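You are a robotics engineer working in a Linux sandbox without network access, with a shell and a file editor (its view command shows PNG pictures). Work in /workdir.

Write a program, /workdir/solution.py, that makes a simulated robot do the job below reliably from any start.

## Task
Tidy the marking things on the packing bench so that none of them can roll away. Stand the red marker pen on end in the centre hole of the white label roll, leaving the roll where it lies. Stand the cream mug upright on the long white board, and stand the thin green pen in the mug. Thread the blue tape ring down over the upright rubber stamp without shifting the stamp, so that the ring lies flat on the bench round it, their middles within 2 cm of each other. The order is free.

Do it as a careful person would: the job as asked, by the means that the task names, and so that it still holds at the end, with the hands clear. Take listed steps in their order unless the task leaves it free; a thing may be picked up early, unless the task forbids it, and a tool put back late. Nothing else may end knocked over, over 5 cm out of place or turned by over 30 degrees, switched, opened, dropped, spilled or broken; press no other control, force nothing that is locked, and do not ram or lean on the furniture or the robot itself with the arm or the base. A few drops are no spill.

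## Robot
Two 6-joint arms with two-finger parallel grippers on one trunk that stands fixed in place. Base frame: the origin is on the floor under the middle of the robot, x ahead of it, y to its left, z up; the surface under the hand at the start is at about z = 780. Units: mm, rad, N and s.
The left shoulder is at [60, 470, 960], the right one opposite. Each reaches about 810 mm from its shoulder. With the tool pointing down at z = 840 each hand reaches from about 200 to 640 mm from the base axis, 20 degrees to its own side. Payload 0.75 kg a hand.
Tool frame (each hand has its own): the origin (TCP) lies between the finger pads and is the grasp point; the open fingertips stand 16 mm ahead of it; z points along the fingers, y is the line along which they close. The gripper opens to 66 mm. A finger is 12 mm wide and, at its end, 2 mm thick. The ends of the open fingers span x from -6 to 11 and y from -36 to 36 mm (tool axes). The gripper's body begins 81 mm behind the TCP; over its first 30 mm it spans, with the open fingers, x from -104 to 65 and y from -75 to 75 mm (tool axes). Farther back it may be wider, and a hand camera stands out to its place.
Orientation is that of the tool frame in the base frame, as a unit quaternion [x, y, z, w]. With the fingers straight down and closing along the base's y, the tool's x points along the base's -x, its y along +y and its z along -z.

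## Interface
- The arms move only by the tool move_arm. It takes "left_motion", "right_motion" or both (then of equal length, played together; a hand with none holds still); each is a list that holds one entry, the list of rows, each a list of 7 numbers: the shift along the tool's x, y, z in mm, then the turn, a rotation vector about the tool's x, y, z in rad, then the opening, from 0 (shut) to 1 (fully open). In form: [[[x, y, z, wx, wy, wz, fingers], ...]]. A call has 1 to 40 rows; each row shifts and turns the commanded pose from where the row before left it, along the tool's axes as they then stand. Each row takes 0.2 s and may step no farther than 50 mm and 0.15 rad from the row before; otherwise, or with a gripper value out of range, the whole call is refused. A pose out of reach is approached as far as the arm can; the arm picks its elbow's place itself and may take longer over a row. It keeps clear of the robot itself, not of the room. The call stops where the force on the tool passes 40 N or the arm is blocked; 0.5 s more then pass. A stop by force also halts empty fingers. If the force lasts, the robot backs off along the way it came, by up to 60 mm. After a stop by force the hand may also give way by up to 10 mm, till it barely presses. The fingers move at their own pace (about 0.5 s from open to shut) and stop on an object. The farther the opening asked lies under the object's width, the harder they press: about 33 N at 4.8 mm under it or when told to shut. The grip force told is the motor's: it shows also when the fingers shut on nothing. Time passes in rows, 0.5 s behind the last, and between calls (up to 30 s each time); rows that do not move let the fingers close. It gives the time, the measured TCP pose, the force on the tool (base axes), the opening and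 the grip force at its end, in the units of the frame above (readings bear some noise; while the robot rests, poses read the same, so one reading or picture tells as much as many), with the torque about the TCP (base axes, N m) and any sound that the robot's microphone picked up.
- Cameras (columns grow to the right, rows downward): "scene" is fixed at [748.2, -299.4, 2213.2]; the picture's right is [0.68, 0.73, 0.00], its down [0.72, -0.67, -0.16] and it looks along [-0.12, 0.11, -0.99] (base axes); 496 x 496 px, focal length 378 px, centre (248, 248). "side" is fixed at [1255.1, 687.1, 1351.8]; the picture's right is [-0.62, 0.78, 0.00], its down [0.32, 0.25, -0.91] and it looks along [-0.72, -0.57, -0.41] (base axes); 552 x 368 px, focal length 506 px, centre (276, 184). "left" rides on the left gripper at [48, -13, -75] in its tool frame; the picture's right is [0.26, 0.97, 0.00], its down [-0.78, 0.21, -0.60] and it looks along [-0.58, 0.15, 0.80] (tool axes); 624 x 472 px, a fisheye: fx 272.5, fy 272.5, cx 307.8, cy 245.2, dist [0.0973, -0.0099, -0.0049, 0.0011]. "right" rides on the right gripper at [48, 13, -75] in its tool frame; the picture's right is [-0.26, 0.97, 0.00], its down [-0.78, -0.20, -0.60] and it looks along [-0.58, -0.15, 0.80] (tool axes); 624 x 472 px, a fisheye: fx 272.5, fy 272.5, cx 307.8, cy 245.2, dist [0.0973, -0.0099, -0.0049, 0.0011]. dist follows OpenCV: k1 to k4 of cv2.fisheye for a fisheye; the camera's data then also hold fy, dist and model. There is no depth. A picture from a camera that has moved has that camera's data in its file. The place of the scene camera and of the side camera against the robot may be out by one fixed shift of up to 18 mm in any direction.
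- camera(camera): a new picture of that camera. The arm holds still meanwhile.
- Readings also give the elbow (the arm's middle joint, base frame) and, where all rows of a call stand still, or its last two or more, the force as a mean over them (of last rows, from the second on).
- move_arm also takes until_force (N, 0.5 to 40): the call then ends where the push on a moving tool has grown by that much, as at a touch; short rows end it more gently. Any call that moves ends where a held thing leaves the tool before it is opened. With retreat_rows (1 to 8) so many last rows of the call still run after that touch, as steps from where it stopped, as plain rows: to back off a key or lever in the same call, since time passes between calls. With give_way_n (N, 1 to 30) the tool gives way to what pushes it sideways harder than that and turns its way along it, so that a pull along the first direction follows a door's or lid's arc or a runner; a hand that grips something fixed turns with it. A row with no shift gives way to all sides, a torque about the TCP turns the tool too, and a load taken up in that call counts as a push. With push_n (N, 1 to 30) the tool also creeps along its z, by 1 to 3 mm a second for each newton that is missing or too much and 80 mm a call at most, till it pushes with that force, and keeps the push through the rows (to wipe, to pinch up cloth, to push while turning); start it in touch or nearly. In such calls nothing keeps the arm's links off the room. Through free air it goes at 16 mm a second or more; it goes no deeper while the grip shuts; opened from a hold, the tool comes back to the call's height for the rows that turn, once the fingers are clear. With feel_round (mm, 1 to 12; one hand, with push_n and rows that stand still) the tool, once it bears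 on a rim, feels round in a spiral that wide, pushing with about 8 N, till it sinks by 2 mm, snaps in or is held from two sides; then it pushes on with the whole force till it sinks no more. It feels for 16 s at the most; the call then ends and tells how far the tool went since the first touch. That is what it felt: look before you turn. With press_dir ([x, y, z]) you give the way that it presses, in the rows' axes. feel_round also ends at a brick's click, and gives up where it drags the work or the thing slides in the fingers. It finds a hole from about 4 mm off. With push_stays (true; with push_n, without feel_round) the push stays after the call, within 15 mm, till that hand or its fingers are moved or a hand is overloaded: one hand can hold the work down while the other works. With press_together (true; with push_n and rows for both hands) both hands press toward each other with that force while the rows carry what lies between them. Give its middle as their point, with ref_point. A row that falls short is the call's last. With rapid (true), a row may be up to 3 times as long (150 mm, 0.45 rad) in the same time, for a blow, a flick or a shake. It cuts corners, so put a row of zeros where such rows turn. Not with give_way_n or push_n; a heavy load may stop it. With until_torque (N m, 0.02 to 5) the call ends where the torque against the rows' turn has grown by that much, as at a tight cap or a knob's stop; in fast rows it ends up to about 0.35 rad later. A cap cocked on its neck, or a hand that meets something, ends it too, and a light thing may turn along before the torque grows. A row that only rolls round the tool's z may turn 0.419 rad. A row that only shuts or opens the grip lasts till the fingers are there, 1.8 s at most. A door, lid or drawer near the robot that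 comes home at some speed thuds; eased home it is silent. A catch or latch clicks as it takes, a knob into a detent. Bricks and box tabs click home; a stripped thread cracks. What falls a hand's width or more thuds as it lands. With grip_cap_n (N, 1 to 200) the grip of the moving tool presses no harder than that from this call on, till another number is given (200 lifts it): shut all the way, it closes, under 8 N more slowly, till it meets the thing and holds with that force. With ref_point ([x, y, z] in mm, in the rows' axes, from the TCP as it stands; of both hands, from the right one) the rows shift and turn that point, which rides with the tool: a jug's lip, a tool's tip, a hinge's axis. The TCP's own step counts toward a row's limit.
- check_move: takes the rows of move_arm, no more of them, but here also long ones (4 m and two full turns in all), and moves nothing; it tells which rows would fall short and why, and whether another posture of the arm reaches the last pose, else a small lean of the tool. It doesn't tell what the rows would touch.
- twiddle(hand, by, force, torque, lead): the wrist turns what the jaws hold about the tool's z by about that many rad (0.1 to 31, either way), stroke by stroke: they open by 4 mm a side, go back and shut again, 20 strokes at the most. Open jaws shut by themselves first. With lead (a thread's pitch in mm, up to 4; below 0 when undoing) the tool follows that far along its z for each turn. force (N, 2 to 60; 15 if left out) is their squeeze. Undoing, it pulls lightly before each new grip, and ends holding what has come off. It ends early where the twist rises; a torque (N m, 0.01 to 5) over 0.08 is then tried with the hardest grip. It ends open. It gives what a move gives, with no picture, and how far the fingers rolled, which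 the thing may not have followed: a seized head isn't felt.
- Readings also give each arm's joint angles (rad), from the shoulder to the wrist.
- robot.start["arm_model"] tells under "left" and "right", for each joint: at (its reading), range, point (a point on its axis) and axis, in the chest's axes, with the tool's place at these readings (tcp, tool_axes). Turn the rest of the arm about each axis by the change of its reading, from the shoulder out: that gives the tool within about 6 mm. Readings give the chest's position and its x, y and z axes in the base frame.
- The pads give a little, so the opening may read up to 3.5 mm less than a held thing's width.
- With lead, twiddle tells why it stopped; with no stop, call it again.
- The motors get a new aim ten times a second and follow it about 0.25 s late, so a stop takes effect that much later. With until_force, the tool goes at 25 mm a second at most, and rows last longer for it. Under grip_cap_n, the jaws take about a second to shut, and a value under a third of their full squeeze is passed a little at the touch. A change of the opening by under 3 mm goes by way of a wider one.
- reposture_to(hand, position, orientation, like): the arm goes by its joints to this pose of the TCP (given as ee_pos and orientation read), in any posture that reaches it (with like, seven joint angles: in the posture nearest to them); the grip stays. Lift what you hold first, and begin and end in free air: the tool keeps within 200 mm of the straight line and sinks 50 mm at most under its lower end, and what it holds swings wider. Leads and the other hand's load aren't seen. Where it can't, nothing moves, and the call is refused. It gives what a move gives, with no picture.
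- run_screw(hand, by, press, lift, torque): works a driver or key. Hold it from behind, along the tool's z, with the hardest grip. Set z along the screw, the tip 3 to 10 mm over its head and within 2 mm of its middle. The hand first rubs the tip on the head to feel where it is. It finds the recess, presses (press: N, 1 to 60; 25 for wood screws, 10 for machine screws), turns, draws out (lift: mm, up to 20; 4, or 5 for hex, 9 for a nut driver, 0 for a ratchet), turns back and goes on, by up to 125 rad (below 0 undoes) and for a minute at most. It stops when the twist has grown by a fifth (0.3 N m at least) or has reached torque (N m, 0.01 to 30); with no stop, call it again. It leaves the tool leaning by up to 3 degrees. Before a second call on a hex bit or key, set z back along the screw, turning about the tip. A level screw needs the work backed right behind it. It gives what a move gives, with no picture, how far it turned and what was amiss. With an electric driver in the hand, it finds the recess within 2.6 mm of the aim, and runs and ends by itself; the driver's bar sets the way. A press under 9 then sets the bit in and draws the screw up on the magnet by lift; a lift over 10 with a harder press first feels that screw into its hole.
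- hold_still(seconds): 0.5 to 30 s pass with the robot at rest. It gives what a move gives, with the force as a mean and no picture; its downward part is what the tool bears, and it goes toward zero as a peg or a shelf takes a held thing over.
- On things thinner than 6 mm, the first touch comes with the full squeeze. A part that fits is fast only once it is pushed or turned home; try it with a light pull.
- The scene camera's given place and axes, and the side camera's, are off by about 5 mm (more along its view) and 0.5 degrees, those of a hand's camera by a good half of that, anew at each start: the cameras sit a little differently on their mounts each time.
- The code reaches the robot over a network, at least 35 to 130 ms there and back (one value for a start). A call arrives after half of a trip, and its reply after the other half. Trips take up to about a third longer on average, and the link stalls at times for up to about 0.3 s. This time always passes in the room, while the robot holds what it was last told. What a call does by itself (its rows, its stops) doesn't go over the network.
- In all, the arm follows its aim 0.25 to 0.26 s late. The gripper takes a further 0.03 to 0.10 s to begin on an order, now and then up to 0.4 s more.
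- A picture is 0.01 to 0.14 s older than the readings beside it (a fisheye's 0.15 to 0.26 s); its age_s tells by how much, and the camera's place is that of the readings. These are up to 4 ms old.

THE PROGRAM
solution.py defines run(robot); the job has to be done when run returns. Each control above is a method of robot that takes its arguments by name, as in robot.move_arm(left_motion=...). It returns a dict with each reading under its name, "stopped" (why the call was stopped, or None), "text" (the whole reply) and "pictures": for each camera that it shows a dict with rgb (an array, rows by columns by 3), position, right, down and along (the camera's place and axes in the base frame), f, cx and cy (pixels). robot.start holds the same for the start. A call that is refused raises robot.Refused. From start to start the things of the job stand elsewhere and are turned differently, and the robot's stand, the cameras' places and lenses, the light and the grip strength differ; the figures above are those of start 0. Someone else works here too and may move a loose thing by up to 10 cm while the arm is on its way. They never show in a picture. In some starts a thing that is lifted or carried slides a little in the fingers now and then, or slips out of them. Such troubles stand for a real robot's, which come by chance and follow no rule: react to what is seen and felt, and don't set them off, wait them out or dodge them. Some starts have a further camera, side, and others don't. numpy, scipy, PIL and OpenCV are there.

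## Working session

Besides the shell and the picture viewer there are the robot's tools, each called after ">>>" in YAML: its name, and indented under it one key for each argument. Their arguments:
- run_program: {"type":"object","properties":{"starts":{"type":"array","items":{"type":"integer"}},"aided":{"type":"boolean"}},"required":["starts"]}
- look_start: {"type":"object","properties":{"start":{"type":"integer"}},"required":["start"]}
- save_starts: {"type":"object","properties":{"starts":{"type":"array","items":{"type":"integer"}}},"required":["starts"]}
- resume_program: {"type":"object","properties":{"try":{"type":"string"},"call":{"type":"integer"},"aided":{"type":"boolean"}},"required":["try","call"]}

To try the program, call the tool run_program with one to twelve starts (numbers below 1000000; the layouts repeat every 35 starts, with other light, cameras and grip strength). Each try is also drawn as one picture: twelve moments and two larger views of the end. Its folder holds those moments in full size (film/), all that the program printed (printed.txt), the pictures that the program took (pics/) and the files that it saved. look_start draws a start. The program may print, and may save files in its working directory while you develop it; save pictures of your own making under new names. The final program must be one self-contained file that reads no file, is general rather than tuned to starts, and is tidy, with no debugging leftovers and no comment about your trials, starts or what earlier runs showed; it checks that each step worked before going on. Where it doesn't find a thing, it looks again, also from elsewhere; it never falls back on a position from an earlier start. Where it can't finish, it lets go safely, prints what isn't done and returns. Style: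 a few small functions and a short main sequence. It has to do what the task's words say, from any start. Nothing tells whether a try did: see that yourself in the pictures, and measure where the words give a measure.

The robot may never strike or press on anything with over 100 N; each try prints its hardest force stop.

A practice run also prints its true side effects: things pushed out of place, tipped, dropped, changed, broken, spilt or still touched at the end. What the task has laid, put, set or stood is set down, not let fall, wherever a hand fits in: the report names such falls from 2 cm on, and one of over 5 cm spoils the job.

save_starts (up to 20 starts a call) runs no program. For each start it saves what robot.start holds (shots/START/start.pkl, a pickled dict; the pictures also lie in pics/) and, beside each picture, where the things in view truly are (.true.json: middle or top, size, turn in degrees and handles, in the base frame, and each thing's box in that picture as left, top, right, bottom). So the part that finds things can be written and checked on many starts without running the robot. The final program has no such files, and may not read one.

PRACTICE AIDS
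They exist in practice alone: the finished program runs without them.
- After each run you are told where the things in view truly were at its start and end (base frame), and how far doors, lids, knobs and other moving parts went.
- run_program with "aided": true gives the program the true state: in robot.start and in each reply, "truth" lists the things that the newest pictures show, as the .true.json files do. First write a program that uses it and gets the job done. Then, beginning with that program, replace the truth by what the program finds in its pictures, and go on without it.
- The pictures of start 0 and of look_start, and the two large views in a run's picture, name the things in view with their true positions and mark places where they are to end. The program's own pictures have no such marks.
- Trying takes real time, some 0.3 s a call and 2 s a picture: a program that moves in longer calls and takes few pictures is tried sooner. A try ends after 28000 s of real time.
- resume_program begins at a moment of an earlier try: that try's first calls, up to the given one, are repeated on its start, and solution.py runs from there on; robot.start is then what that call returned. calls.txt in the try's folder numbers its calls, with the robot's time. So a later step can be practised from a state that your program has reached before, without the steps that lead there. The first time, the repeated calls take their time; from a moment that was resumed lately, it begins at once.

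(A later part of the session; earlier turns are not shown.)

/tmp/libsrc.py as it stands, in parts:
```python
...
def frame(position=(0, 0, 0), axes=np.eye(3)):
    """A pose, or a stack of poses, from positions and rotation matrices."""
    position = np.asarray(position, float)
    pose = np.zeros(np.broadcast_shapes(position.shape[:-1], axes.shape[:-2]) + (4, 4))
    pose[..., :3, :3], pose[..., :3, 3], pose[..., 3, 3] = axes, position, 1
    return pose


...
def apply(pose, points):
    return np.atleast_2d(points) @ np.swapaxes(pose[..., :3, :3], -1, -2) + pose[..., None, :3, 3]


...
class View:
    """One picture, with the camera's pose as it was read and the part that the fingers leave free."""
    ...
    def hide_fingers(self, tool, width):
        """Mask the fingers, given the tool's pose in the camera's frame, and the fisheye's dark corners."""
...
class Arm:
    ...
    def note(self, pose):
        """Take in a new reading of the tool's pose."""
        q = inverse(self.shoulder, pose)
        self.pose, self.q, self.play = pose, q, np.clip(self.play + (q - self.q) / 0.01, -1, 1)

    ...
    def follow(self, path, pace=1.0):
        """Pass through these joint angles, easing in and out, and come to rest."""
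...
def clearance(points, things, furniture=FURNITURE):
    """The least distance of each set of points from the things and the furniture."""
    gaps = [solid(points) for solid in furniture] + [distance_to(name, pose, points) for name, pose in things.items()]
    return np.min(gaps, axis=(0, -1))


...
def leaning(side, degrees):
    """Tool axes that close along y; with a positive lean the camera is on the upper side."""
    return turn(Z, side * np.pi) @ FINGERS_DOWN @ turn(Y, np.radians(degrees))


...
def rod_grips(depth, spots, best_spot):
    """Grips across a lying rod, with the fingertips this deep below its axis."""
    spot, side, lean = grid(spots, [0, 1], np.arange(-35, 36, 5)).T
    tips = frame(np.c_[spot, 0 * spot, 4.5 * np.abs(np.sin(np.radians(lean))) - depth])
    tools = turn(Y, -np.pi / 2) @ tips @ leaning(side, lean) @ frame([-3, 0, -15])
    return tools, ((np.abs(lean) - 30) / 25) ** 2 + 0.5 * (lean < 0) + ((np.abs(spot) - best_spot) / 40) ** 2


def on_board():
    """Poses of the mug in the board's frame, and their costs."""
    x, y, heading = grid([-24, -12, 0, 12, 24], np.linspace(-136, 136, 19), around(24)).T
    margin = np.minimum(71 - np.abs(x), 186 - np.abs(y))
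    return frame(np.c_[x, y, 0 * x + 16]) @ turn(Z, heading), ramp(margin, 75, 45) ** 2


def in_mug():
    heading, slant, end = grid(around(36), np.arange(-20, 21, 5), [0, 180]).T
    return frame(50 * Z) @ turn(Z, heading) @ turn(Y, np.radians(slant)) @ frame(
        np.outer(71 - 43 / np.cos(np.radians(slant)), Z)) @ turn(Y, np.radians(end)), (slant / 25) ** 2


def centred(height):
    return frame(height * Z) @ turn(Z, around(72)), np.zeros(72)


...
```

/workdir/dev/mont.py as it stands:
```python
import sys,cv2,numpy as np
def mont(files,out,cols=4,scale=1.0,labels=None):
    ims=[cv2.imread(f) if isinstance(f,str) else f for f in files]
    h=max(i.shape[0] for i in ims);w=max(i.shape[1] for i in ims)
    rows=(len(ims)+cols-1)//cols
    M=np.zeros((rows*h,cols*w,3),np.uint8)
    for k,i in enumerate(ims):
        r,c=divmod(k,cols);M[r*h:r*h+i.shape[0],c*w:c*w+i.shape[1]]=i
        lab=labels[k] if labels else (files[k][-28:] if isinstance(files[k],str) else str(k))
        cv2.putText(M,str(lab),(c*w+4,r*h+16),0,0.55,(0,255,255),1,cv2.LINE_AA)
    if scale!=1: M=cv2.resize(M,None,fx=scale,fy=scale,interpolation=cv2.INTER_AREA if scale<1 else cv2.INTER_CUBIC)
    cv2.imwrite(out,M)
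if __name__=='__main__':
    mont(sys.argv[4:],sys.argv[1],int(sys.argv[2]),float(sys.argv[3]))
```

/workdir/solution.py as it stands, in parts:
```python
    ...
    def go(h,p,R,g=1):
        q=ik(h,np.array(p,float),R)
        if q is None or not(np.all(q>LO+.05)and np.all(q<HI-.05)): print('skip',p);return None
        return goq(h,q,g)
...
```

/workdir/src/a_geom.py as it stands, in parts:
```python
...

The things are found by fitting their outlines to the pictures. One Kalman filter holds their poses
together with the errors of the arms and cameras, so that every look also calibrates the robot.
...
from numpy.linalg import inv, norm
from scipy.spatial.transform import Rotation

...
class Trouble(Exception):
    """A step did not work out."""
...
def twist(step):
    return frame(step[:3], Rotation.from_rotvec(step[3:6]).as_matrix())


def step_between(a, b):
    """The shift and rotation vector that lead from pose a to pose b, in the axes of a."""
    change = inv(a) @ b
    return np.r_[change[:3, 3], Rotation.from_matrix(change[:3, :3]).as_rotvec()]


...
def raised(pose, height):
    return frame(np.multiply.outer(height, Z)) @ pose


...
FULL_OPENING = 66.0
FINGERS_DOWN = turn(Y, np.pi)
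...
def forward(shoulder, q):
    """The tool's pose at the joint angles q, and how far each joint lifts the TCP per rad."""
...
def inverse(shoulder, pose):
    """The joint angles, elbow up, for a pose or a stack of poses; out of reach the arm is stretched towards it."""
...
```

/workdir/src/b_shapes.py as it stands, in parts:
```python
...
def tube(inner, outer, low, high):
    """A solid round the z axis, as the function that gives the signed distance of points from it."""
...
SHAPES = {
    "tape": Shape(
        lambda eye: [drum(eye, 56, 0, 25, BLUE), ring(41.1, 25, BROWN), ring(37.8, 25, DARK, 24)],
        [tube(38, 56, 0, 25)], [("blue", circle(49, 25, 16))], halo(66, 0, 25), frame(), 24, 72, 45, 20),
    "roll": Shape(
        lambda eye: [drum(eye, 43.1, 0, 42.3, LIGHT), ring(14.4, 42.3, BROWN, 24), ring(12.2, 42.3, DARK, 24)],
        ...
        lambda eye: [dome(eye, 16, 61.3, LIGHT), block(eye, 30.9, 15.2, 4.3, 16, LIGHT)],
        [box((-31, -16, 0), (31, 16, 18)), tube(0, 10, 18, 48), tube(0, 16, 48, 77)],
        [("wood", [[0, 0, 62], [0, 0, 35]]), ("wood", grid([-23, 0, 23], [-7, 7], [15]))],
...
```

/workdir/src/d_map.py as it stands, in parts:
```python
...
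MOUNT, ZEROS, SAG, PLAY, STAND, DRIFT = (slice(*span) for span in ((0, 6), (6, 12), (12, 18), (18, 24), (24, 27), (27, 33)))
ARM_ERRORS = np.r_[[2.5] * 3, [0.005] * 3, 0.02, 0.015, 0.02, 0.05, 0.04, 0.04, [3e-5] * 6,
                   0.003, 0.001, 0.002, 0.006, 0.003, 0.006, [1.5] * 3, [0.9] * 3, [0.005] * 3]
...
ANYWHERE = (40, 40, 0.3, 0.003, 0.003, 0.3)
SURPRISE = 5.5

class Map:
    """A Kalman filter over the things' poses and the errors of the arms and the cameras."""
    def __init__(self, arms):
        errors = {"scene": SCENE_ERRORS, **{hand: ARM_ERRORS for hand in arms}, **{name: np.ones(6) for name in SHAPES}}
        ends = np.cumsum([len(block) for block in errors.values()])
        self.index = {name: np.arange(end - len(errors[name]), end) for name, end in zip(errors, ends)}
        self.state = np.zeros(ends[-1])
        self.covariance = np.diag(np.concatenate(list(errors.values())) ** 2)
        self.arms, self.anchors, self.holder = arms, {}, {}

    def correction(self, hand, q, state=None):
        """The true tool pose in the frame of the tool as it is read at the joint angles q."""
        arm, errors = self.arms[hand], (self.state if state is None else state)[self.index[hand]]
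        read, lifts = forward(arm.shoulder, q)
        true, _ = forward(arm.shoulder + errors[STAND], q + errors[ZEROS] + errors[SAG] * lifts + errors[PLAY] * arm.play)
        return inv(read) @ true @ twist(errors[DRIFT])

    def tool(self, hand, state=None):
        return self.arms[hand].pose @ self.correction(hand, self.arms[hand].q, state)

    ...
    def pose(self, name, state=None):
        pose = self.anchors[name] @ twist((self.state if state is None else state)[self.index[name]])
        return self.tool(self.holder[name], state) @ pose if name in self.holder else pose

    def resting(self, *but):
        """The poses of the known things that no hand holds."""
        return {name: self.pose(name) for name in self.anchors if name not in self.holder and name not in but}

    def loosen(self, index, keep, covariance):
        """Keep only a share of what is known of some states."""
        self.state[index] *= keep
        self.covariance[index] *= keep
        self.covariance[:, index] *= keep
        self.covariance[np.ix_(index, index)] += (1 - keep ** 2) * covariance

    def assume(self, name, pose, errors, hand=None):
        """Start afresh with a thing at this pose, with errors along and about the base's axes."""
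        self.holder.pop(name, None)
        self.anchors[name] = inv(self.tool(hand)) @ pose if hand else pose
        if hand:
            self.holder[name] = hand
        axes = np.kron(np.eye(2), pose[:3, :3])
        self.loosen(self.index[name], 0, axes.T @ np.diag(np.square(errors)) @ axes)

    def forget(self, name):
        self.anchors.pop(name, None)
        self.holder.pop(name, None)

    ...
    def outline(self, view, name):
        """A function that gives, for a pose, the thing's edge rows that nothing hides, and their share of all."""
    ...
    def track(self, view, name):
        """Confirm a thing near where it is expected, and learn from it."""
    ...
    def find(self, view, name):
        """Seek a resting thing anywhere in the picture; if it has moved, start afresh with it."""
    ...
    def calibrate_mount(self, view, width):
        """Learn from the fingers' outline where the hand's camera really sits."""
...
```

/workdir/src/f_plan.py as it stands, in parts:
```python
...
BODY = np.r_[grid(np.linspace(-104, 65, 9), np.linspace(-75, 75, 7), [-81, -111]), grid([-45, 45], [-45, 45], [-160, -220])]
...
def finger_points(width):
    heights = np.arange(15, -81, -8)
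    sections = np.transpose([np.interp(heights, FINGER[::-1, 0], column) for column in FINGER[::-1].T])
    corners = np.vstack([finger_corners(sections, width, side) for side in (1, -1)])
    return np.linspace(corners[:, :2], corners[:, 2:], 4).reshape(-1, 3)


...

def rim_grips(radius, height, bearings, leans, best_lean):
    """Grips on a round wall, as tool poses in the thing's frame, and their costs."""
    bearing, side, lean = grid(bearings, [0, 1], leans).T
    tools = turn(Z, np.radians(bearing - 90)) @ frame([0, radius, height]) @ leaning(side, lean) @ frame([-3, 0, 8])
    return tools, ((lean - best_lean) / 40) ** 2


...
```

View /workdir/view/fing.png

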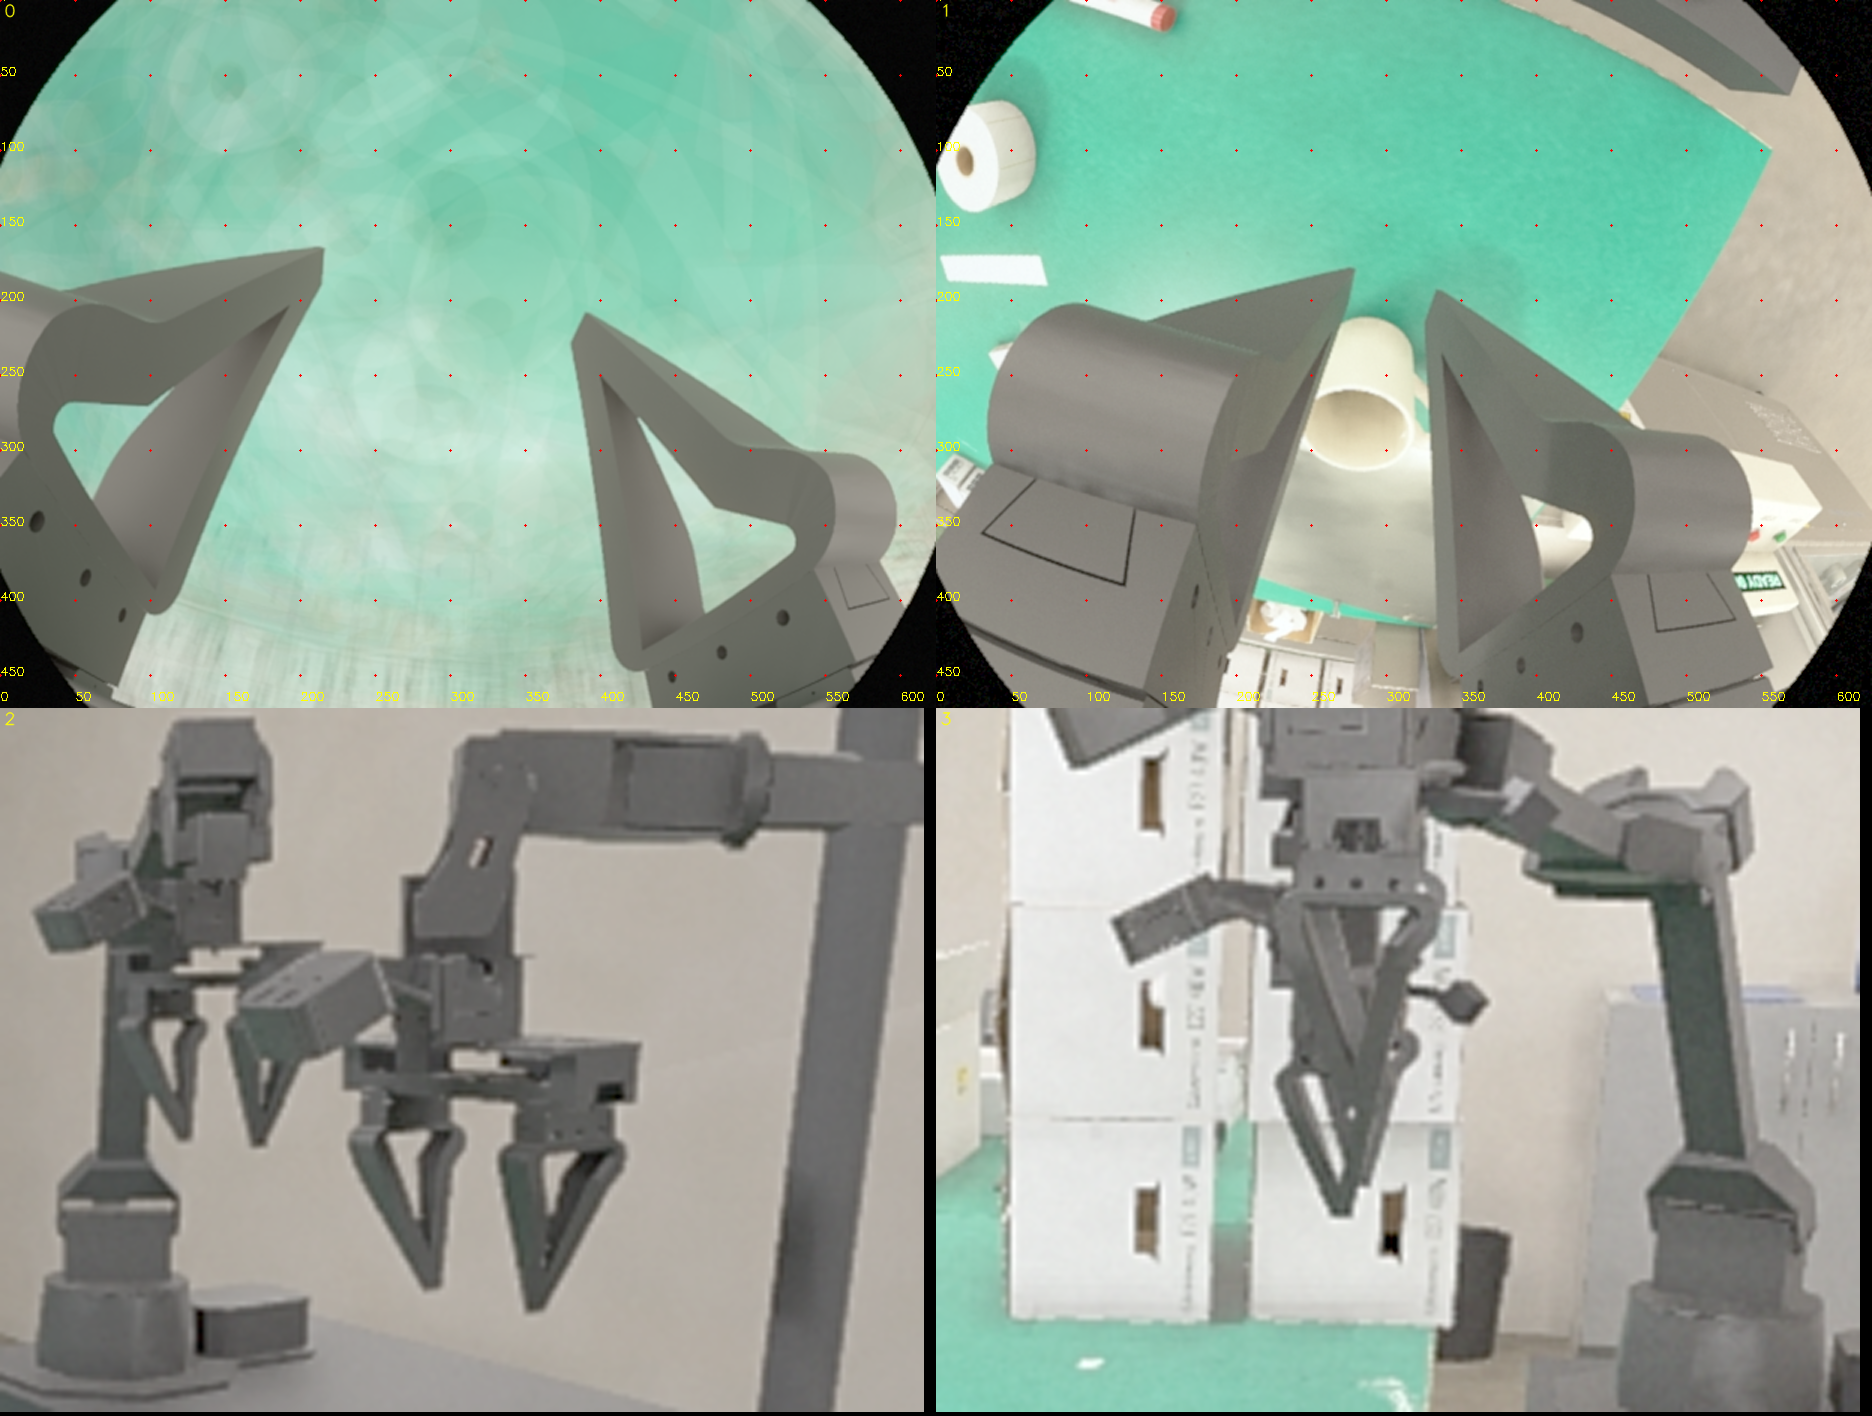

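```bash
cd /workdir && python3 - <<'EOF'
p='src/b_shapes.py';s=open(p).read()
s=s.replace("tube(0, 16, 48, 77)]","lambda p: norm(p - 61.3 * Z, axis=-1) - 16]")
open(p,'w').write(s)
p='src/f_plan.py';s=open(p).read()
s=s.replace("def rim_grips(radius, height, bearings","def rim_grips(radius, height, depth, bearings").replace("frame([-3, 0, 8])","frame([-3, 0, depth - 15])")
open(p,'w').write(s)
EOF
cd dev; python3 - <<'EOF'
from lib import *
for d in (12,15,18,22):
  for w in (21,27):
    out=[]
    for lean in (-55,-50,-45,-35,-25,25,35):
        g,_=rim_grips(45.5,25,d,[90],[lean],0)
        pts=apply(g[0],finger_points(w))
        out.append((lean,round(float(SHAPES['stamp'].solids[2](pts).min()),1),round(pts[:,2].min()),round(apply(g[0],BODY)[:,2].min())))
    print(d,w,out)
EOF
```

```text
12 21 [(-55, 6.3, 14, 22), (-50, 4.8, 14, 31), (-45, 3.0, 13, 41), (-35, 0.8, 13, 58), (-25, 0.8, 12, 75), (25, -0.2, 12, 56), (35, 1.5, 13, 32)]
12 27 [(-55, 3.9, 14, 22), (-50, 2.2, 14, 31), (-45, 0.6, 13, 41), (-35, -1.9, 13, 58), (-25, -1.9, 12, 75), (25, -3.1, 12, 56), (35, -1.1, 13, 32)]
15 21 [(-55, 5.1, 13, 21), (-50, 3.1, 12, 30), (-45, 1.5, 11, 38), (-35, -0.1, 10, 56), (-25, -0.3, 10, 72), (25, -0.8, 10, 53), (35, 0.7, 10, 30)]
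15 27 [(-55, 3.0, 13, 21), (-50, 0.8, 12, 30), (-45, -1.1, 11, 38), (-35, -3.0, 10, 56), (-25, -2.6, 10, 72), (25, -3.5, 10, 53), (35, -2.1, 10, 30)]
18 21 [(-55, 3.5, 11, 19), (-50, 1.8, 10, 28), (-45, 0.5, 9, 36), (-35, -0.4, 8, 53), (-25, -1.6, 7, 69), (25, -2.1, 7, 50), (35, -0.5, 8, 28)]
18 27 [(-55, 1.2, 11, 19), (-50, -0.8, 10, 28), (-45, -2.3, 9, 36), (-35, -3.4, 8, 53), (-25, -4.2, 7, 69), (25, -4.8, 7, 50), (35, -2.8, 8, 28)]
22 21 [(-55, 2.0, 9, 17), (-50, 0.7, 7, 25), (-45, -0.8, 6, 33), (-35, -1.9, 4, 50), (-25, -2.5, 3, 66), (25, -3.1, 3, 47), (35, -2.2, 4, 24)]
22 27 [(-55, -0.5, 9, 17), (-50, -2.0, 7, 25), (-45, -3.2, 6, 33), (-35, -4.5, 4, 50), (-25, -5.3, 3, 66), (25, -6.0, 3, 47), (35, -4.9, 4, 24)]
```

```bash
cd /workdir && cat > src/g_work.py <<'EOF'
# ---------------------------------------------------------------- working

Job = namedtuple("Job", "words hand target grips goals lift stages squeeze")
JOBS = {
    "mug": Job("stand the mug on the board", "left", "board",
               rim_grips(36, 95, 23, np.arange(60, 301, 20), np.arange(0, -56, -5), 0), on_board(), 25, (), 0),
    "pen": Job("stand the pen in the mug", "left", "mug", rod_grips(5, [-45, -37, 37, 45], 37), in_mug(), 105, (50,), 0),
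    "tape": Job("thread the tape ring over the stamp", "right", "stamp",
                rim_grips(0, 25, 19, np.arange(0, 360, 15), [0], 0), centred(0), 92, (26, 9), FULL_OPENING),
    "marker": Job("stand the marker in the roll", "left", "roll", rod_grips(7, [-10, 5, 20, 35], 5), centred(67.5), 60, (48, 28), 0),
}
PARKING = {"left": (270, 560, 1040), "right": (270, -560, 1040)}
LOOKOUTS = [(310, 300, 0), (310, 20, 0), (480, 220, -15)]


class Cell:
    """The robot, with what it knows of the bench."""

    def __init__(self, robot):
        self.robot, self.arms = robot, {hand: Arm(robot, hand) for hand in PARKING}
        self.map = Map(self.arms)
        for camera in ("scene", *self.arms):
            self.study(View(camera, robot.start["pictures"][camera]), SHAPES)

    def study(self, view, sought):
        """Learn from a picture, searching it for the sought things; returns the names of all that were seen."""
        if view.camera in self.arms:
            arm = self.arms[view.camera]
            arm.note(view.read_pose @ inv(arm.mount))
            self.map.drift(view.camera)
            self.map.calibrate_mount(view, arm.width)
            view.hide_fingers(inv(self.map.camera(view)) @ self.map.tool(view.camera), arm.width)
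        return {name for name in SHAPES
                if (name in sought and name not in self.map.holder and self.map.find(view, name))
                or (name in self.map.anchors and self.map.track(view, name))}

    def look(self, camera, *sought):
        return self.study(View(camera, self.robot.camera(camera=camera)["pictures"][camera]), sought)

    def joints(self, hand, tool):
        """The joint readings at which the tool truly has this pose."""
        shoulder = self.arms[hand].shoulder
        q = inverse(shoulder, tool)
        for _ in range(3):
            q = inverse(shoulder, tool @ inv(self.map.correction(hand, q)))
        return q

    def move(self, hand, tool, pace=0.6, within=np.inf):
        """Move the tool in a straight line, and correct it until it is within this distance of the pose."""
        for _ in range(4):
            start = self.map.tool(hand)
            self.arms[hand].follow([self.joints(hand, start @ twist(share * step_between(start, tool)))
                                    for share in np.linspace(1 / 6, 1, 6)], pace)
            if norm(step_between(self.map.tool(hand), tool)[:3] @ tool[:3, :3].T * [1, 1, 0.6]) < within:
                return

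    def travel(self, hand, tool, pace=1.0):
        """Go to a pose by the joints, rising as far as the hand and its load need to clear what is on the way."""
        arm = self.arms[hand]
        path = np.linspace(arm.q, self.joints(hand, tool), 24)
        tools = np.array([forward(arm.shoulder, q)[0] @ self.map.correction(hand, q) for q in path])
        points = np.vstack([BODY[::2], finger_points(arm.opening)[::5]] + [
            apply(self.map.anchors[name], np.vstack(SHAPES[name].outline(-999 * Z + 99 * X))[:, :3]) for name in self.map.holder])
        heights = np.arange(0, 160, 10)
        gaps = clearance(apply(raised(tools, heights[:, None]), points), self.map.resting())
        lifts = np.max((gaps < np.clip(gaps[0, [0, -1]].min() - 3, 10, 25)) * (heights[:, None] + 10), axis=0)
        lifts = maximum_filter1d(np.minimum(np.maximum.accumulate(lifts), np.maximum.accumulate(lifts[::-1])[::-1]), 7)
        lifts = uniform_filter1d(lifts.astype(float), 5)
        lifted = [inverse(arm.shoulder, raised(forward(arm.shoulder, q)[0], lift)) for q, lift in zip(path, lifts)]
        arm.follow(np.unwrap([*lifted, path[-1]], axis=0), pace)

    def park(self, hand):
        if norm(self.arms[hand].pose[:3, 3] - PARKING[hand]) > 60:
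            self.travel(hand, frame(PARKING[hand]) @ FINGERS_DOWN)

    def locate(self, hand, name):
        """Make sure that a thing's place is known, looking from more and more places."""
        if name in self.map.anchors or name in self.look(hand, name) or name in self.look("scene", name):
            return
        for x, y, lean in LOOKOUTS:
            self.travel(hand, frame([x, y * np.sign(PARKING[hand][1]), 1020]) @ leaning(0, lean))
            if name in self.look(hand, name) or name in self.look("scene", name):
                return
        raise Trouble(f"the {name} is nowhere to be seen")

    def plan(self, hand, name):
        job, held = JOBS[name], name in self.map.holder
        grips = ((inv(self.map.pose(name)) @ self.map.tool(hand))[None], np.zeros(1)) if held else job.grips
        goals = self.map.pose(job.target) @ job.goals[0], job.goals[1]
        return choose(self.arms[hand], name, None if held else self.map.pose(name), grips, goals, job.lift, self.map.resting(name))


def apart(a, b):
    """How far two poses are apart, counting a turn by the way that it makes at 50 mm."""
    return norm(step_between(a, b) * [1, 1, 1, 50, 50, 50])


def approach(cell, hand, name, plan):
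    """Bring the open fingers round a thing, looking on the way; False if it is not where it was thought to be."""
    planned = cell.map.pose(name) @ plan.grip
    cell.arms[hand].opening = GRIP_OPENING
    cell.travel(hand, raised(planned, 35) @ frame(-65 * Z))
    for height, within in ((35, 3), (0, 1.2), (None, None)):
        if name not in cell.look(hand, name):
            cell.map.forget(name)
            break
        grip = cell.map.pose(name) @ plan.grip
        if apart(grip, planned) > (25 if height else 6):
            break
        if height is None:
            return True
        planned = grip
        cell.move(hand, raised(grip, height), within=within)
    cell.move(hand, raised(planned, 60))
    return False


def pick(cell, hand, name):
    """Grip a thing and lift it a little."""
    arm, job = cell.arms[hand], JOBS[name]
    for _ in range(5):
        cell.locate(hand, job.target)
        cell.locate(hand, name)
        plan = cell.plan(hand, name)
        if approach(cell, hand, name, plan):
            break
    else:
        raise Trouble(f"the {name} is never where it was seen")
    arm.grip(job.squeeze)
    cell.map.assume(name, cell.map.pose(name), IN_HAND, hand)
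    cell.move(hand, raised(cell.map.tool(hand), 25), 0.4)
    if name not in cell.look(hand):
        raise Trouble(f"the {name} is not in the hand")
    return plan


def place(cell, hand, name, plan):
    """Carry the held thing to its goal, lower it there in stages and let go."""
    arm, job = cell.arms[hand], JOBS[name]

    def tool_at(height):
        goal = cell.map.pose(job.target) @ job.goals[0][plan.goal]
        return raised(goal, height) @ inv(cell.map.pose(name)) @ cell.map.tool(hand)

    cell.travel(hand, tool_at(job.lift) @ frame(-30 * Z), 0.7)
    for height in (job.lift, *job.stages):
        cell.map.assume(name, cell.map.pose(name), IN_HAND, hand)
        cell.look(hand, job.target)
        cell.move(hand, tool_at(height), 0.4, 0.8)
    cell.look(hand)
    cell.move(hand, tool_at(-3), 0.3)
    cell.look(hand)
    arm.grip(arm.width + (-10 if job.squeeze else 24))
    cell.map.assume(name, cell.map.pose(name), IN_HAND)
    cell.look(hand)
    cell.move(hand, raised(cell.map.tool(hand), 90 if name != "mug" else 45))
    cell.move(hand, cell.map.tool(hand) @ frame(-50 * Z))
    cell.look(hand)


def run(robot):
    cell = Cell(robot)
    for name, job in JOBS.items():
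        try:
            cell.park("left" if job.hand == "right" else "right")
            place(cell, job.hand, name, pick(cell, job.hand, name))
        except Trouble as trouble:
            print(trouble)
            cell.look(job.hand)
            cell.look("scene")
            cell.arms[job.hand].grip(GRIP_OPENING)
            cell.map.forget(name)
            cell.move(job.hand, raised(cell.map.tool(job.hand), 80))
EOF
python3 - <<'EOF'
p='/workdir/src/a_geom.py';s=open(p).read()
s=s.replace("from scipy.spatial","from scipy.ndimage import maximum_filter1d, uniform_filter1d\nfrom scipy.spatial")
open(p,'w').write(s)
p='/workdir/src/d_map.py';s=open(p).read()
s=s.replace("SURPRISE = 5.5","IN_HAND = (2.5, 2.5, 2.5, 0.05, 0.05, 0.05)\nSURPRISE = 5.5")
s=s.replace('''        self.arms, self.anchors, self.holder = arms, {}, {}
''','''        self.arms, self.anchors, self.holder = arms, {}, {}
        self.last_pose = {hand: arm.pose for hand, arm in arms.items()}
''')
s=s.replace('''    def assume(self''','''    def drift(self, hand):
        """Forget the arm's unexplained errors by as much as it has moved since its last picture."""
        way = norm(step_between(self.last_pose[hand], self.arms[hand].pose) * [1, 1, 1, 200, 200, 200])
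        self.loosen(self.index[hand][DRIFT], np.exp(-way / 400), np.diag(ARM_ERRORS[DRIFT] ** 2))
        self.last_pose[hand] = self.arms[hand].pose

    def assume(self''')
s+="\n"
open(p,'w').write(s.rstrip()+"\n\n\n")
EOF
cat > dev/tail.py <<'EOF'


# ---- development logging
import pickle as _pk, time as _tm, traceback as _tb, types as _ty
np.set_printoptions(precision=2,suppress=True,linewidth=200)
_TN={'tape':'masking tape','roll':'large label roll','stamp':'rubber stamp','marker':'marker pen','mug':'mug','board':'stop board','pen':'pen'}
_L={'n':0,'truth':None,'looks':[],'call':0,'q':[]}
class _Proxy:
    def __init__(s,r): s.r=r;s.start=r.start;s.Refused=r.Refused;_L['truth']=r.start.get('truth')
    def __getattr__(s,k):
        def f(**a):
            r=getattr(s.r,k)(**a);_L['call']+=1
            if k=='camera': _L['truth']=r.get('truth')
            else:
                h=a.get('hand') or ('left' if 'left_motion' in a else 'right')
                who='/'.join(f.name for f in _tb.extract_stack()[-6:-2] if f.name not in('run','follow','g'))
                print(f"#{_L['call']} t={r['time_s']} {h[0]} {who} n={len(a.get(h+'_motion',[[]])[0])} p={r[h+'_ee_pos']} F={r[h+'_contact_force']} w={r[h+'_grip_width']} gf={r[h+'_grasp_force']}",r['stopped'] or '',[l for l in r['text'].split('\n') if 'sound' in l or 'short' in l] or '')
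            return r
        return f
def _err(M,n):
    P=M.pose(n);t=[t for t in _L['truth'] or [] if t['name']==_TN[n]]
    c=apply(P,{'mug':[18.5,0,47.5],'tape':[0,0,12.5],'roll':[0,0,21],'stamp':[0,0,39],'board':[0,0,8]}.get(n,[0,0,0]))[0]
    tl=np.degrees(np.arccos(np.clip(P[2,2],-1,1)))
    return (f"{np.round(c-t[0]['centre'],1)} tilt {tl:.0f}/{t[0].get('tilt')}" if t else f"at {c.round(1)} tilt {tl:.0f}")
_study=Cell.study;_fit=View.fit;_upd=Map.update
def _u(s,view,name,fit):
    _L['q'].append((name,round(float(fit.quality),2)));return _upd(s,view,name,fit)
Map.update=_u
def _s(s,view,sought):
    M=s.map;t=_tm.process_time();_L['q']=[]
    snap=dict(call=_L['call'],camera=view.camera,picture=view.picture,sought=list(sought),truth=_L['truth'],map=copy.deepcopy({k:v for k,v in vars(M).items() if k!='arms'}),arms={h:copy.deepcopy({k:v for k,v in vars(a).items() if k!='robot'}) for h,a in s.arms.items()})
    seen=_study(s,view,sought);snap['seen']=seen;_L['looks'].append(snap);q=dict(_L['q'])
    print(f"#{_L['call']} LOOK{len(_L['looks'])-1} {view.camera} {list(sought)} {_tm.process_time()-t:.1f}s fing={q.get(None)} | "+' | '.join(f"{n}{'*' if n in M.holder else ''} q{q.get(n)} {_err(M,n)}" for n in SHAPES if n in seen),'MISSED',[n for n in [*sought,*M.holder] if n not in seen] or '')
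    return seen
Cell.study=_s
_choose=choose
def choose(arm,name,pose,*a):
    p=_choose(arm,name,pose,*a)
    T=arm.pose if pose is None else pose@p.grip
    print('PLAN',arm.hand,name,round(p.cost,2),'lean',round(np.degrees(np.arccos(min(1,-T[2,2])))*np.sign(T[2,0])),inverse(arm.shoulder,T),'goal',p.goal)
    return p
_move=Cell.move
def g(s,hand,tool,*a,**k):
    r=_move(s,hand,tool,*a,**k);T=s.map.tool(hand)
    print('     miss',(T-tool)[:3,3].round(1),(step_between(tool,T)[3:]*1e3).round(),'slack',((s.arms[hand].command-s.arms[hand].q)*1e3).round(),'q',s.arms[hand].q);return r
Cell.move=g
_run=run
def run(robot):
    try: _run(_Proxy(robot))
    finally: _pk.dump(_L['looks'],open('looks.pkl','wb'))
EOF
cat > build.sh <<'EOF'
#!/bin/bash
cd /workdir; cat src/[a-z]_*.py > solution.py; [ "$1" = final ] || cat dev/tail.py >> solution.py; python3 -c "import ast;ast.parse(open('/workdir/solution.py').read())"; wc -l solution.py
EOF
chmod +x build.sh; ./build.sh; python3 -B -c "import solution"
```

```text
970 solution.py
```

>>> run_program:
  starts: [0,10]
  aided: true

```text
start 0: the program ran to its end; ended at 133 s after 80 calls; force stops 1, the hardest at 40 N; side effects: none; picture: runs/004_start0/film.png
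truly, at the start (base frame, mm): marker pen middle [236.0, 150.0, 789.0], turned -104.0 degrees; large label roll middle [361.0, 46.0, 801.0], turned -70.0 degrees; mug middle [480.0, 424.0, 827.0], turned 81.0 degrees; stop board middle [730.0, 118.0, 788.0], turned -66.0 degrees; pen middle [313.0, -84.0, 785.0], turned -54.0 degrees; masking tape middle [435.0, -300.0, 792.0], turned -25.0 degrees; packing bench top top [550.0, -440.0, 780.0], turned -90.0 degrees; rubber stamp middle [441.0, -140.0, 819.0], turned -90.0 degrees; backing paper strip middle [485.0, 0.0, 780.0], its own corners [[457.0, 82.0, 780.0], [484.0, -86.0, 781.0], [513.0, -82.0, 781.0], [487.0, 86.0, 780.0]], 100% lying open
truly, at the end (base frame, mm): marker pen middle [362.0, 48.0, 847.0], turned -117.0 degrees; large label roll middle [361.0, 46.0, 801.0], turned -70.0 degrees; mug middle [641.0, 59.0, 843.0], turned -9.0 degrees; stop board middle [730.0, 118.0, 788.0], turned -66.0 degrees; pen middle [313.0, -84.0, 785.0], turned -54.0 degrees; masking tape middle [435.0, -300.0, 792.0], turned -25.0 degrees; packing bench top top [550.0, -440.0, 780.0], turned -90.0 degrees; backing paper strip middle [485.0, 0.0, 780.0], its own corners [[457.0, 82.0, 780.0], [484.0, -86.0, 781.0], [513.0, -82.0, 781.0], [487.0, 86.0, 780.0]], 100% lying open; rubber stamp middle [441.0, -140.0, 819.0], turned -90.0 degrees
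truly, parts that move: cartoner's emergency stop slides from 0 (shut) to 8 (open) mm: 0 at the start, 0 to 0 on the way, 0 at the end; bulb box flap turns from 0 (shut) to 150 (open) degrees: 0 at the start, 0 to 0 on the way, 0 at the end; bulb box flap turns from 0 (shut) to 150 (open) degrees: 0 at the start, 0 to 0 on the way, 0 at the end; bulb box flap turns from 0 (shut) to 150 (open) degrees: 0 at the start, 0 to 0 on the way, 0 at the end; bulb box flap turns from 0 (shut) to 150 (open) degrees: 0 at the start, 0 to 0 on the way, 0 at the end
[358.9, 48.5, 910.7] F=[17.5, -9.4, -8.7] w=15.5 gf=33.2  
#64 t=113.0 l place/move n=5 p=[357.2, 47.4, 913.3] F=[-15.3, 10.3, 3.4] w=15.5 gf=32.9  
#65 t=114.4 l place/move n=4 p=[358.7, 47.0, 910.8] F=[0.2, 0.5, 3.5] w=15.5 gf=32.8  
#66 t=115.9 l place/move n=4 p=[357.0, 46.8, 909.6] F=[13.2, -8.8, -7.5] w=15.5 gf=33.1  
     miss [-0.8 -0.4 -1. ] [ 1. -0. -6.] slack [ -1. -16.  11.  -1.   1.   7.] q [-0.58  0.76  1.44 -1.34  1.48  2.17]
#67 LOOK30 left ['roll'] 0.4s fing=0.55 | stamp q0.92 [-1.1 -4.1 -0.1] tilt 0/0 | marker* q0.92 [ 1.6 -0.3 -2. ] tilt 0/88 MISSED ['roll']
#68 t=118.2 l place/move n=5 p=[357.0, 46.3, 901.3] F=[-4.5, 3.1, 4.9] w=15.5 gf=33.1  
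#69 t=119.7 l place/move n=4 p=[359.5, 47.8, 898.8] F=[-16.6, 8.6, 4.0] w=15.5 gf=32.9  
     miss [0.5 0.2 0.7] [-6.  1.  3.] slack [  4.  27. -13.   4.   8.   3.] q [-0.57  0.78  1.44 -1.34  1.47  2.21]
#70 LOOK31 left ['roll'] 0.4s fing=0.57 | stamp q0.92 [-0.9 -4.5 -0.1] tilt 0/0 | marker* q0.94 [ 1.1 -0.5 -1.9] tilt 0/88 MISSED ['roll']
#71 t=122.0 l place/move n=5 p=[357.8, 45.6, 879.8] F=[-13.3, 10.0, 4.6] w=15.5 gf=32.5  
#72 t=123.4 l place/move n=4 p=[358.5, 47.1, 878.5] F=[-15.9, 9.0, 5.8] w=15.5 gf=33.1  
     miss [-0.4  0.   0.3] [ 5. -3. -2.] slack [ 4. 21. -3.  2.  0. -2.] q [-0.57  0.83  1.43 -1.34  1.47  2.23]
#73 LOOK32 left [] 0.3s fing=0.62 | roll q0.98 [-0.4 -2.5 -0.2] tilt 0/0 | marker* q0.87 [ 0.2 -2.6 -2.2] tilt 0/88 MISSED 
#74 t=125.8 l place/move n=6 p=[358.2, 49.7, 851.0] F=[-12.1, 8.0, 6.5] w=15.5 gf=33.2  
     miss [-1.4 -1.6  3.7] [ 1.  3. -1.] slack [ 5. 25. -1. -1. -7. 11.] q [-0.57  0.89  1.42 -1.34  1.46  2.29]
#75 LOOK33 left [] 0.3s fing=0.68 | roll q0.88 [-0.5 -2.3 -0.2] tilt 0/0 | marker* q0.96 [ 0.  -3.2 -2. ] tilt 0/87 MISSED 
#76 t=128.4 l place/grip n=2 p=[358.3, 49.6, 851.0] F=[2.6, -1.4, 0.0] w=39.5 gf=0.0  
#77 LOOK34 left [] 0.3s fing=0.93 | roll q0.84 [-1.7 -3.4 -0.2] tilt 0/0 | marker q0.7 [-1.3 -6.6 -1.7] tilt 2/91 MISSED 
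#78 t=131.2 l place/move n=8 p=[358.6, 50.8, 935.0] F=[-1.6, -0.4, -8.5] w=39.5 gf=0.1  
     miss [-2.7  0.4 -3.3] [ 8. -3. -9.] slack [  3. -22.   1.  -4.  -3.   2.] q [-0.57  0.71  1.43 -1.32  1.5   2.12]
#79 t=133.1 l place/move n=6 p=[386.7, 90.1, 945.4] F=[-14.0, 6.2, 1.4] w=39.5 gf=0.1  
     miss [-0.9 -0.5 -0. ] [ 1. -6.  4.] slack [ 4. 11. -2.  1. -6. -5.] q [-0.47  0.71  1.4  -1.27  1.59  2.11]
#80 LOOK35 left [] 0.6s fing=0.93 | stamp q0.86 [-2.9 -4.9 -0.1] tilt 0/0 | marker q0.85 [-1.4 -4.8 -0.5] tilt 2/90 MISSED

start 10: the program ran to its end; ended at 165 s after 102 calls; force stops 1, the hardest at 40 N; side effects: none; picture: runs/004_start10/film.png
truly, at the start (base frame, mm): marker pen middle [295.0, 184.0, 789.0], turned -141.0 degrees; large label roll middle [403.0, 70.0, 801.0], turned -92.0 degrees; mug middle [421.0, 394.0, 827.0], turned -150.0 degrees; stop board middle [701.0, 106.0, 788.0], turned -161.0 degrees; pen middle [274.0, 26.0, 785.0], turned -61.0 degrees; masking tape middle [450.0, -197.0, 792.0], turned 94.0 degrees; packing bench top top [550.0, -390.0, 780.0], turned -90.0 degrees; rubber stamp middle [400.0, -59.0, 819.0], turned -90.0 degrees; backing paper strip middle [485.0, 50.0, 780.0], its own corners [[457.0, 132.0, 780.0], [484.0, -36.0, 781.0], [513.0, -32.0, 781.0], [487.0, 136.0, 780.0]], 100% lying open
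truly, at the end (base frame, mm): marker pen middle [402.0, 69.0, 847.0], turned -104.0 degrees; large label roll middle [403.0, 70.0, 801.0], turned -92.0 degrees; mug middle [646.0, 222.0, 843.0], turned 167.0 degrees; stop board middle [701.0, 106.0, 788.0], turned -161.0 degrees; pen middle [274.0, 26.0, 785.0], turned -61.0 degrees; masking tape middle [450.0, -197.0, 792.0], turned 94.0 degrees; packing bench top top [550.0, -390.0, 780.0], turned -90.0 degrees; backing paper strip middle [485.0, 50.0, 780.0], its own corners [[457.0, 132.0, 780.0], [484.0, -36.0, 781.0], [513.0, -32.0, 781.0], [487.0, 136.0, 780.0]], 100% lying open; rubber stamp middle [400.0, -59.0, 819.0], turned -90.0 degrees
truly, parts that move: bulb box flap turns from 0 (shut) to 150 (open) degrees: 0 at the start, 0 to 0 on the way, 0 at the end; bulb box flap turns from 0 (shut) to 150 (open) degrees: 0 at the start, 0 to 0 on the way, 0 at the end; bulb box flap turns from 0 (shut) to 150 (open) degrees: 0 at the start, 0 to 0 on the way, 0 at the end
q [-0.44  0.75  1.5  -1.54  1.47  2.26]
#85 LOOK33 left ['roll'] 0.5s fing=0.6 | stamp q0.94 [ 0.7 -0.8 -0.1] tilt 0/0 | marker* q0.86 [ 1.9 -0.3 -0. ] tilt 2/90 MISSED ['roll']
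#86 t=144.7 l place/move n=5 p=[423.8, 83.5, 926.5] F=[-6.7, 2.2, 4.4] w=15.6 gf=24.8  
#87 t=146.1 l place/move n=4 p=[422.2, 82.2, 921.1] F=[-16.6, 7.5, 5.2] w=15.6 gf=25.1  
#88 t=147.5 l place/move n=4 p=[424.1, 84.0, 921.2] F=[15.8, -7.3, -8.9] w=15.6 gf=24.9  
#89 t=148.9 l place/move n=4 p=[423.4, 82.3, 926.0] F=[-5.7, 3.2, -6.6] w=15.6 gf=25.3  
     miss [-0.4 -0.8  2.2] [ 3. -8.  1.] slack [ -0. -34. -10.   7.  -6. -12.] q [-0.43  0.79  1.49 -1.57  1.51  2.3 ]
#90 LOOK34 left ['roll'] 0.4s fing=0.57 | stamp q0.95 [ 0.6 -0.7 -0.1] tilt 0/0 | marker* q0.91 [ 2.3  0.5 -1. ] tilt 2/92 MISSED ['roll']
#91 t=151.3 l place/move n=6 p=[422.5, 82.6, 905.0] F=[6.0, -2.0, 3.2] w=15.6 gf=25.3  
#92 t=152.7 l place/move n=4 p=[425.3, 82.3, 904.2] F=[-16.6, 6.5, 5.1] w=15.6 gf=24.9  
#93 t=154.1 l place/move n=4 p=[422.1, 82.1, 901.6] F=[6.6, -2.3, 0.8] w=15.6 gf=25.3  
#94 t=155.7 l place/move n=5 p=[425.0, 83.0, 904.5] F=[-3.9, 1.8, -7.7] w=15.6 gf=25.7  
     miss [1.1 0.9 0.5] [ 3. -0.  3.] slack [  4. -33. -11.   9.  -4.  -8.] q [-0.43  0.82  1.48 -1.55  1.49  2.33]
#95 LOOK35 left [] 0.4s fing=0.62 | roll q0.98 [0.3 0.5 0.1] tilt 0/0 | stamp q0.8 [ 0.4 -0.4 -0.1] tilt 0/0 | marker* q0.78 [ 2.2 -0.2 -0.8] tilt 1/91 MISSED 
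#96 t=158.3 l place/move n=7 p=[423.3, 81.0, 876.0] F=[-15.7, 8.3, 6.8] w=15.6 gf=25.0  
     miss [-2.  -1.   2.9] [ 2. -1. 10.] slack [  2.   5.  -8.  11. -12.  -3.] q [-0.44  0.88  1.47 -1.55  1.47  2.38]
#97 LOOK36 left [] 0.3s fing=0.65 | roll q0.89 [0.3 0.5 0.1] tilt 0/0 | marker* q0.75 [ 1.8 -0.5 -1.3] tilt 1/90 MISSED 
#98 t=160.0 l place/grip n=2 p=[424.2, 80.5, 875.0] F=[-5.7, 3.7, 4.7] w=39.4 gf=0.1  
#99 LOOK37 left [] 0.3s fing=0.88 | roll q0.88 [-0.6  0.   0.1] tilt 0/0 | marker q0.69 [ 2.1  1.5 -2.9] tilt 2/90 MISSED 
#100 t=162.6 l place/move n=8 p=[420.2, 83.0, 964.4] F=[-5.0, 1.2, -7.7] w=39.4 gf=0.0  
     miss [-2.   2.3 -1.2] [-4.  2. -8.] slack [  1. -30. -16.  12.   2.  -8.] q [-0.44  0.68  1.5  -1.52  1.48  2.2 ]
#101 t=164.4 l place/move n=6 p=[440.3, 130.3, 975.6] F=[-2.5, -0.8, -9.0] w=39.4 gf=0.3  
     miss [0.9 1.5 2.4] [-1. -3. -2.] slack [  3. -26. -14.  12.  -3.  -2.] q [-0.33  0.67  1.49 -1.46  1.57  2.19]
#102 LOOK38 left [] 0.3s fing=0.85 | stamp q1.0 [-0.6 -0.7 -0.1] tilt 0/0 | marker q0.67 [ 2.2  1.2 -1.6] tilt 2/90 MISSED
```

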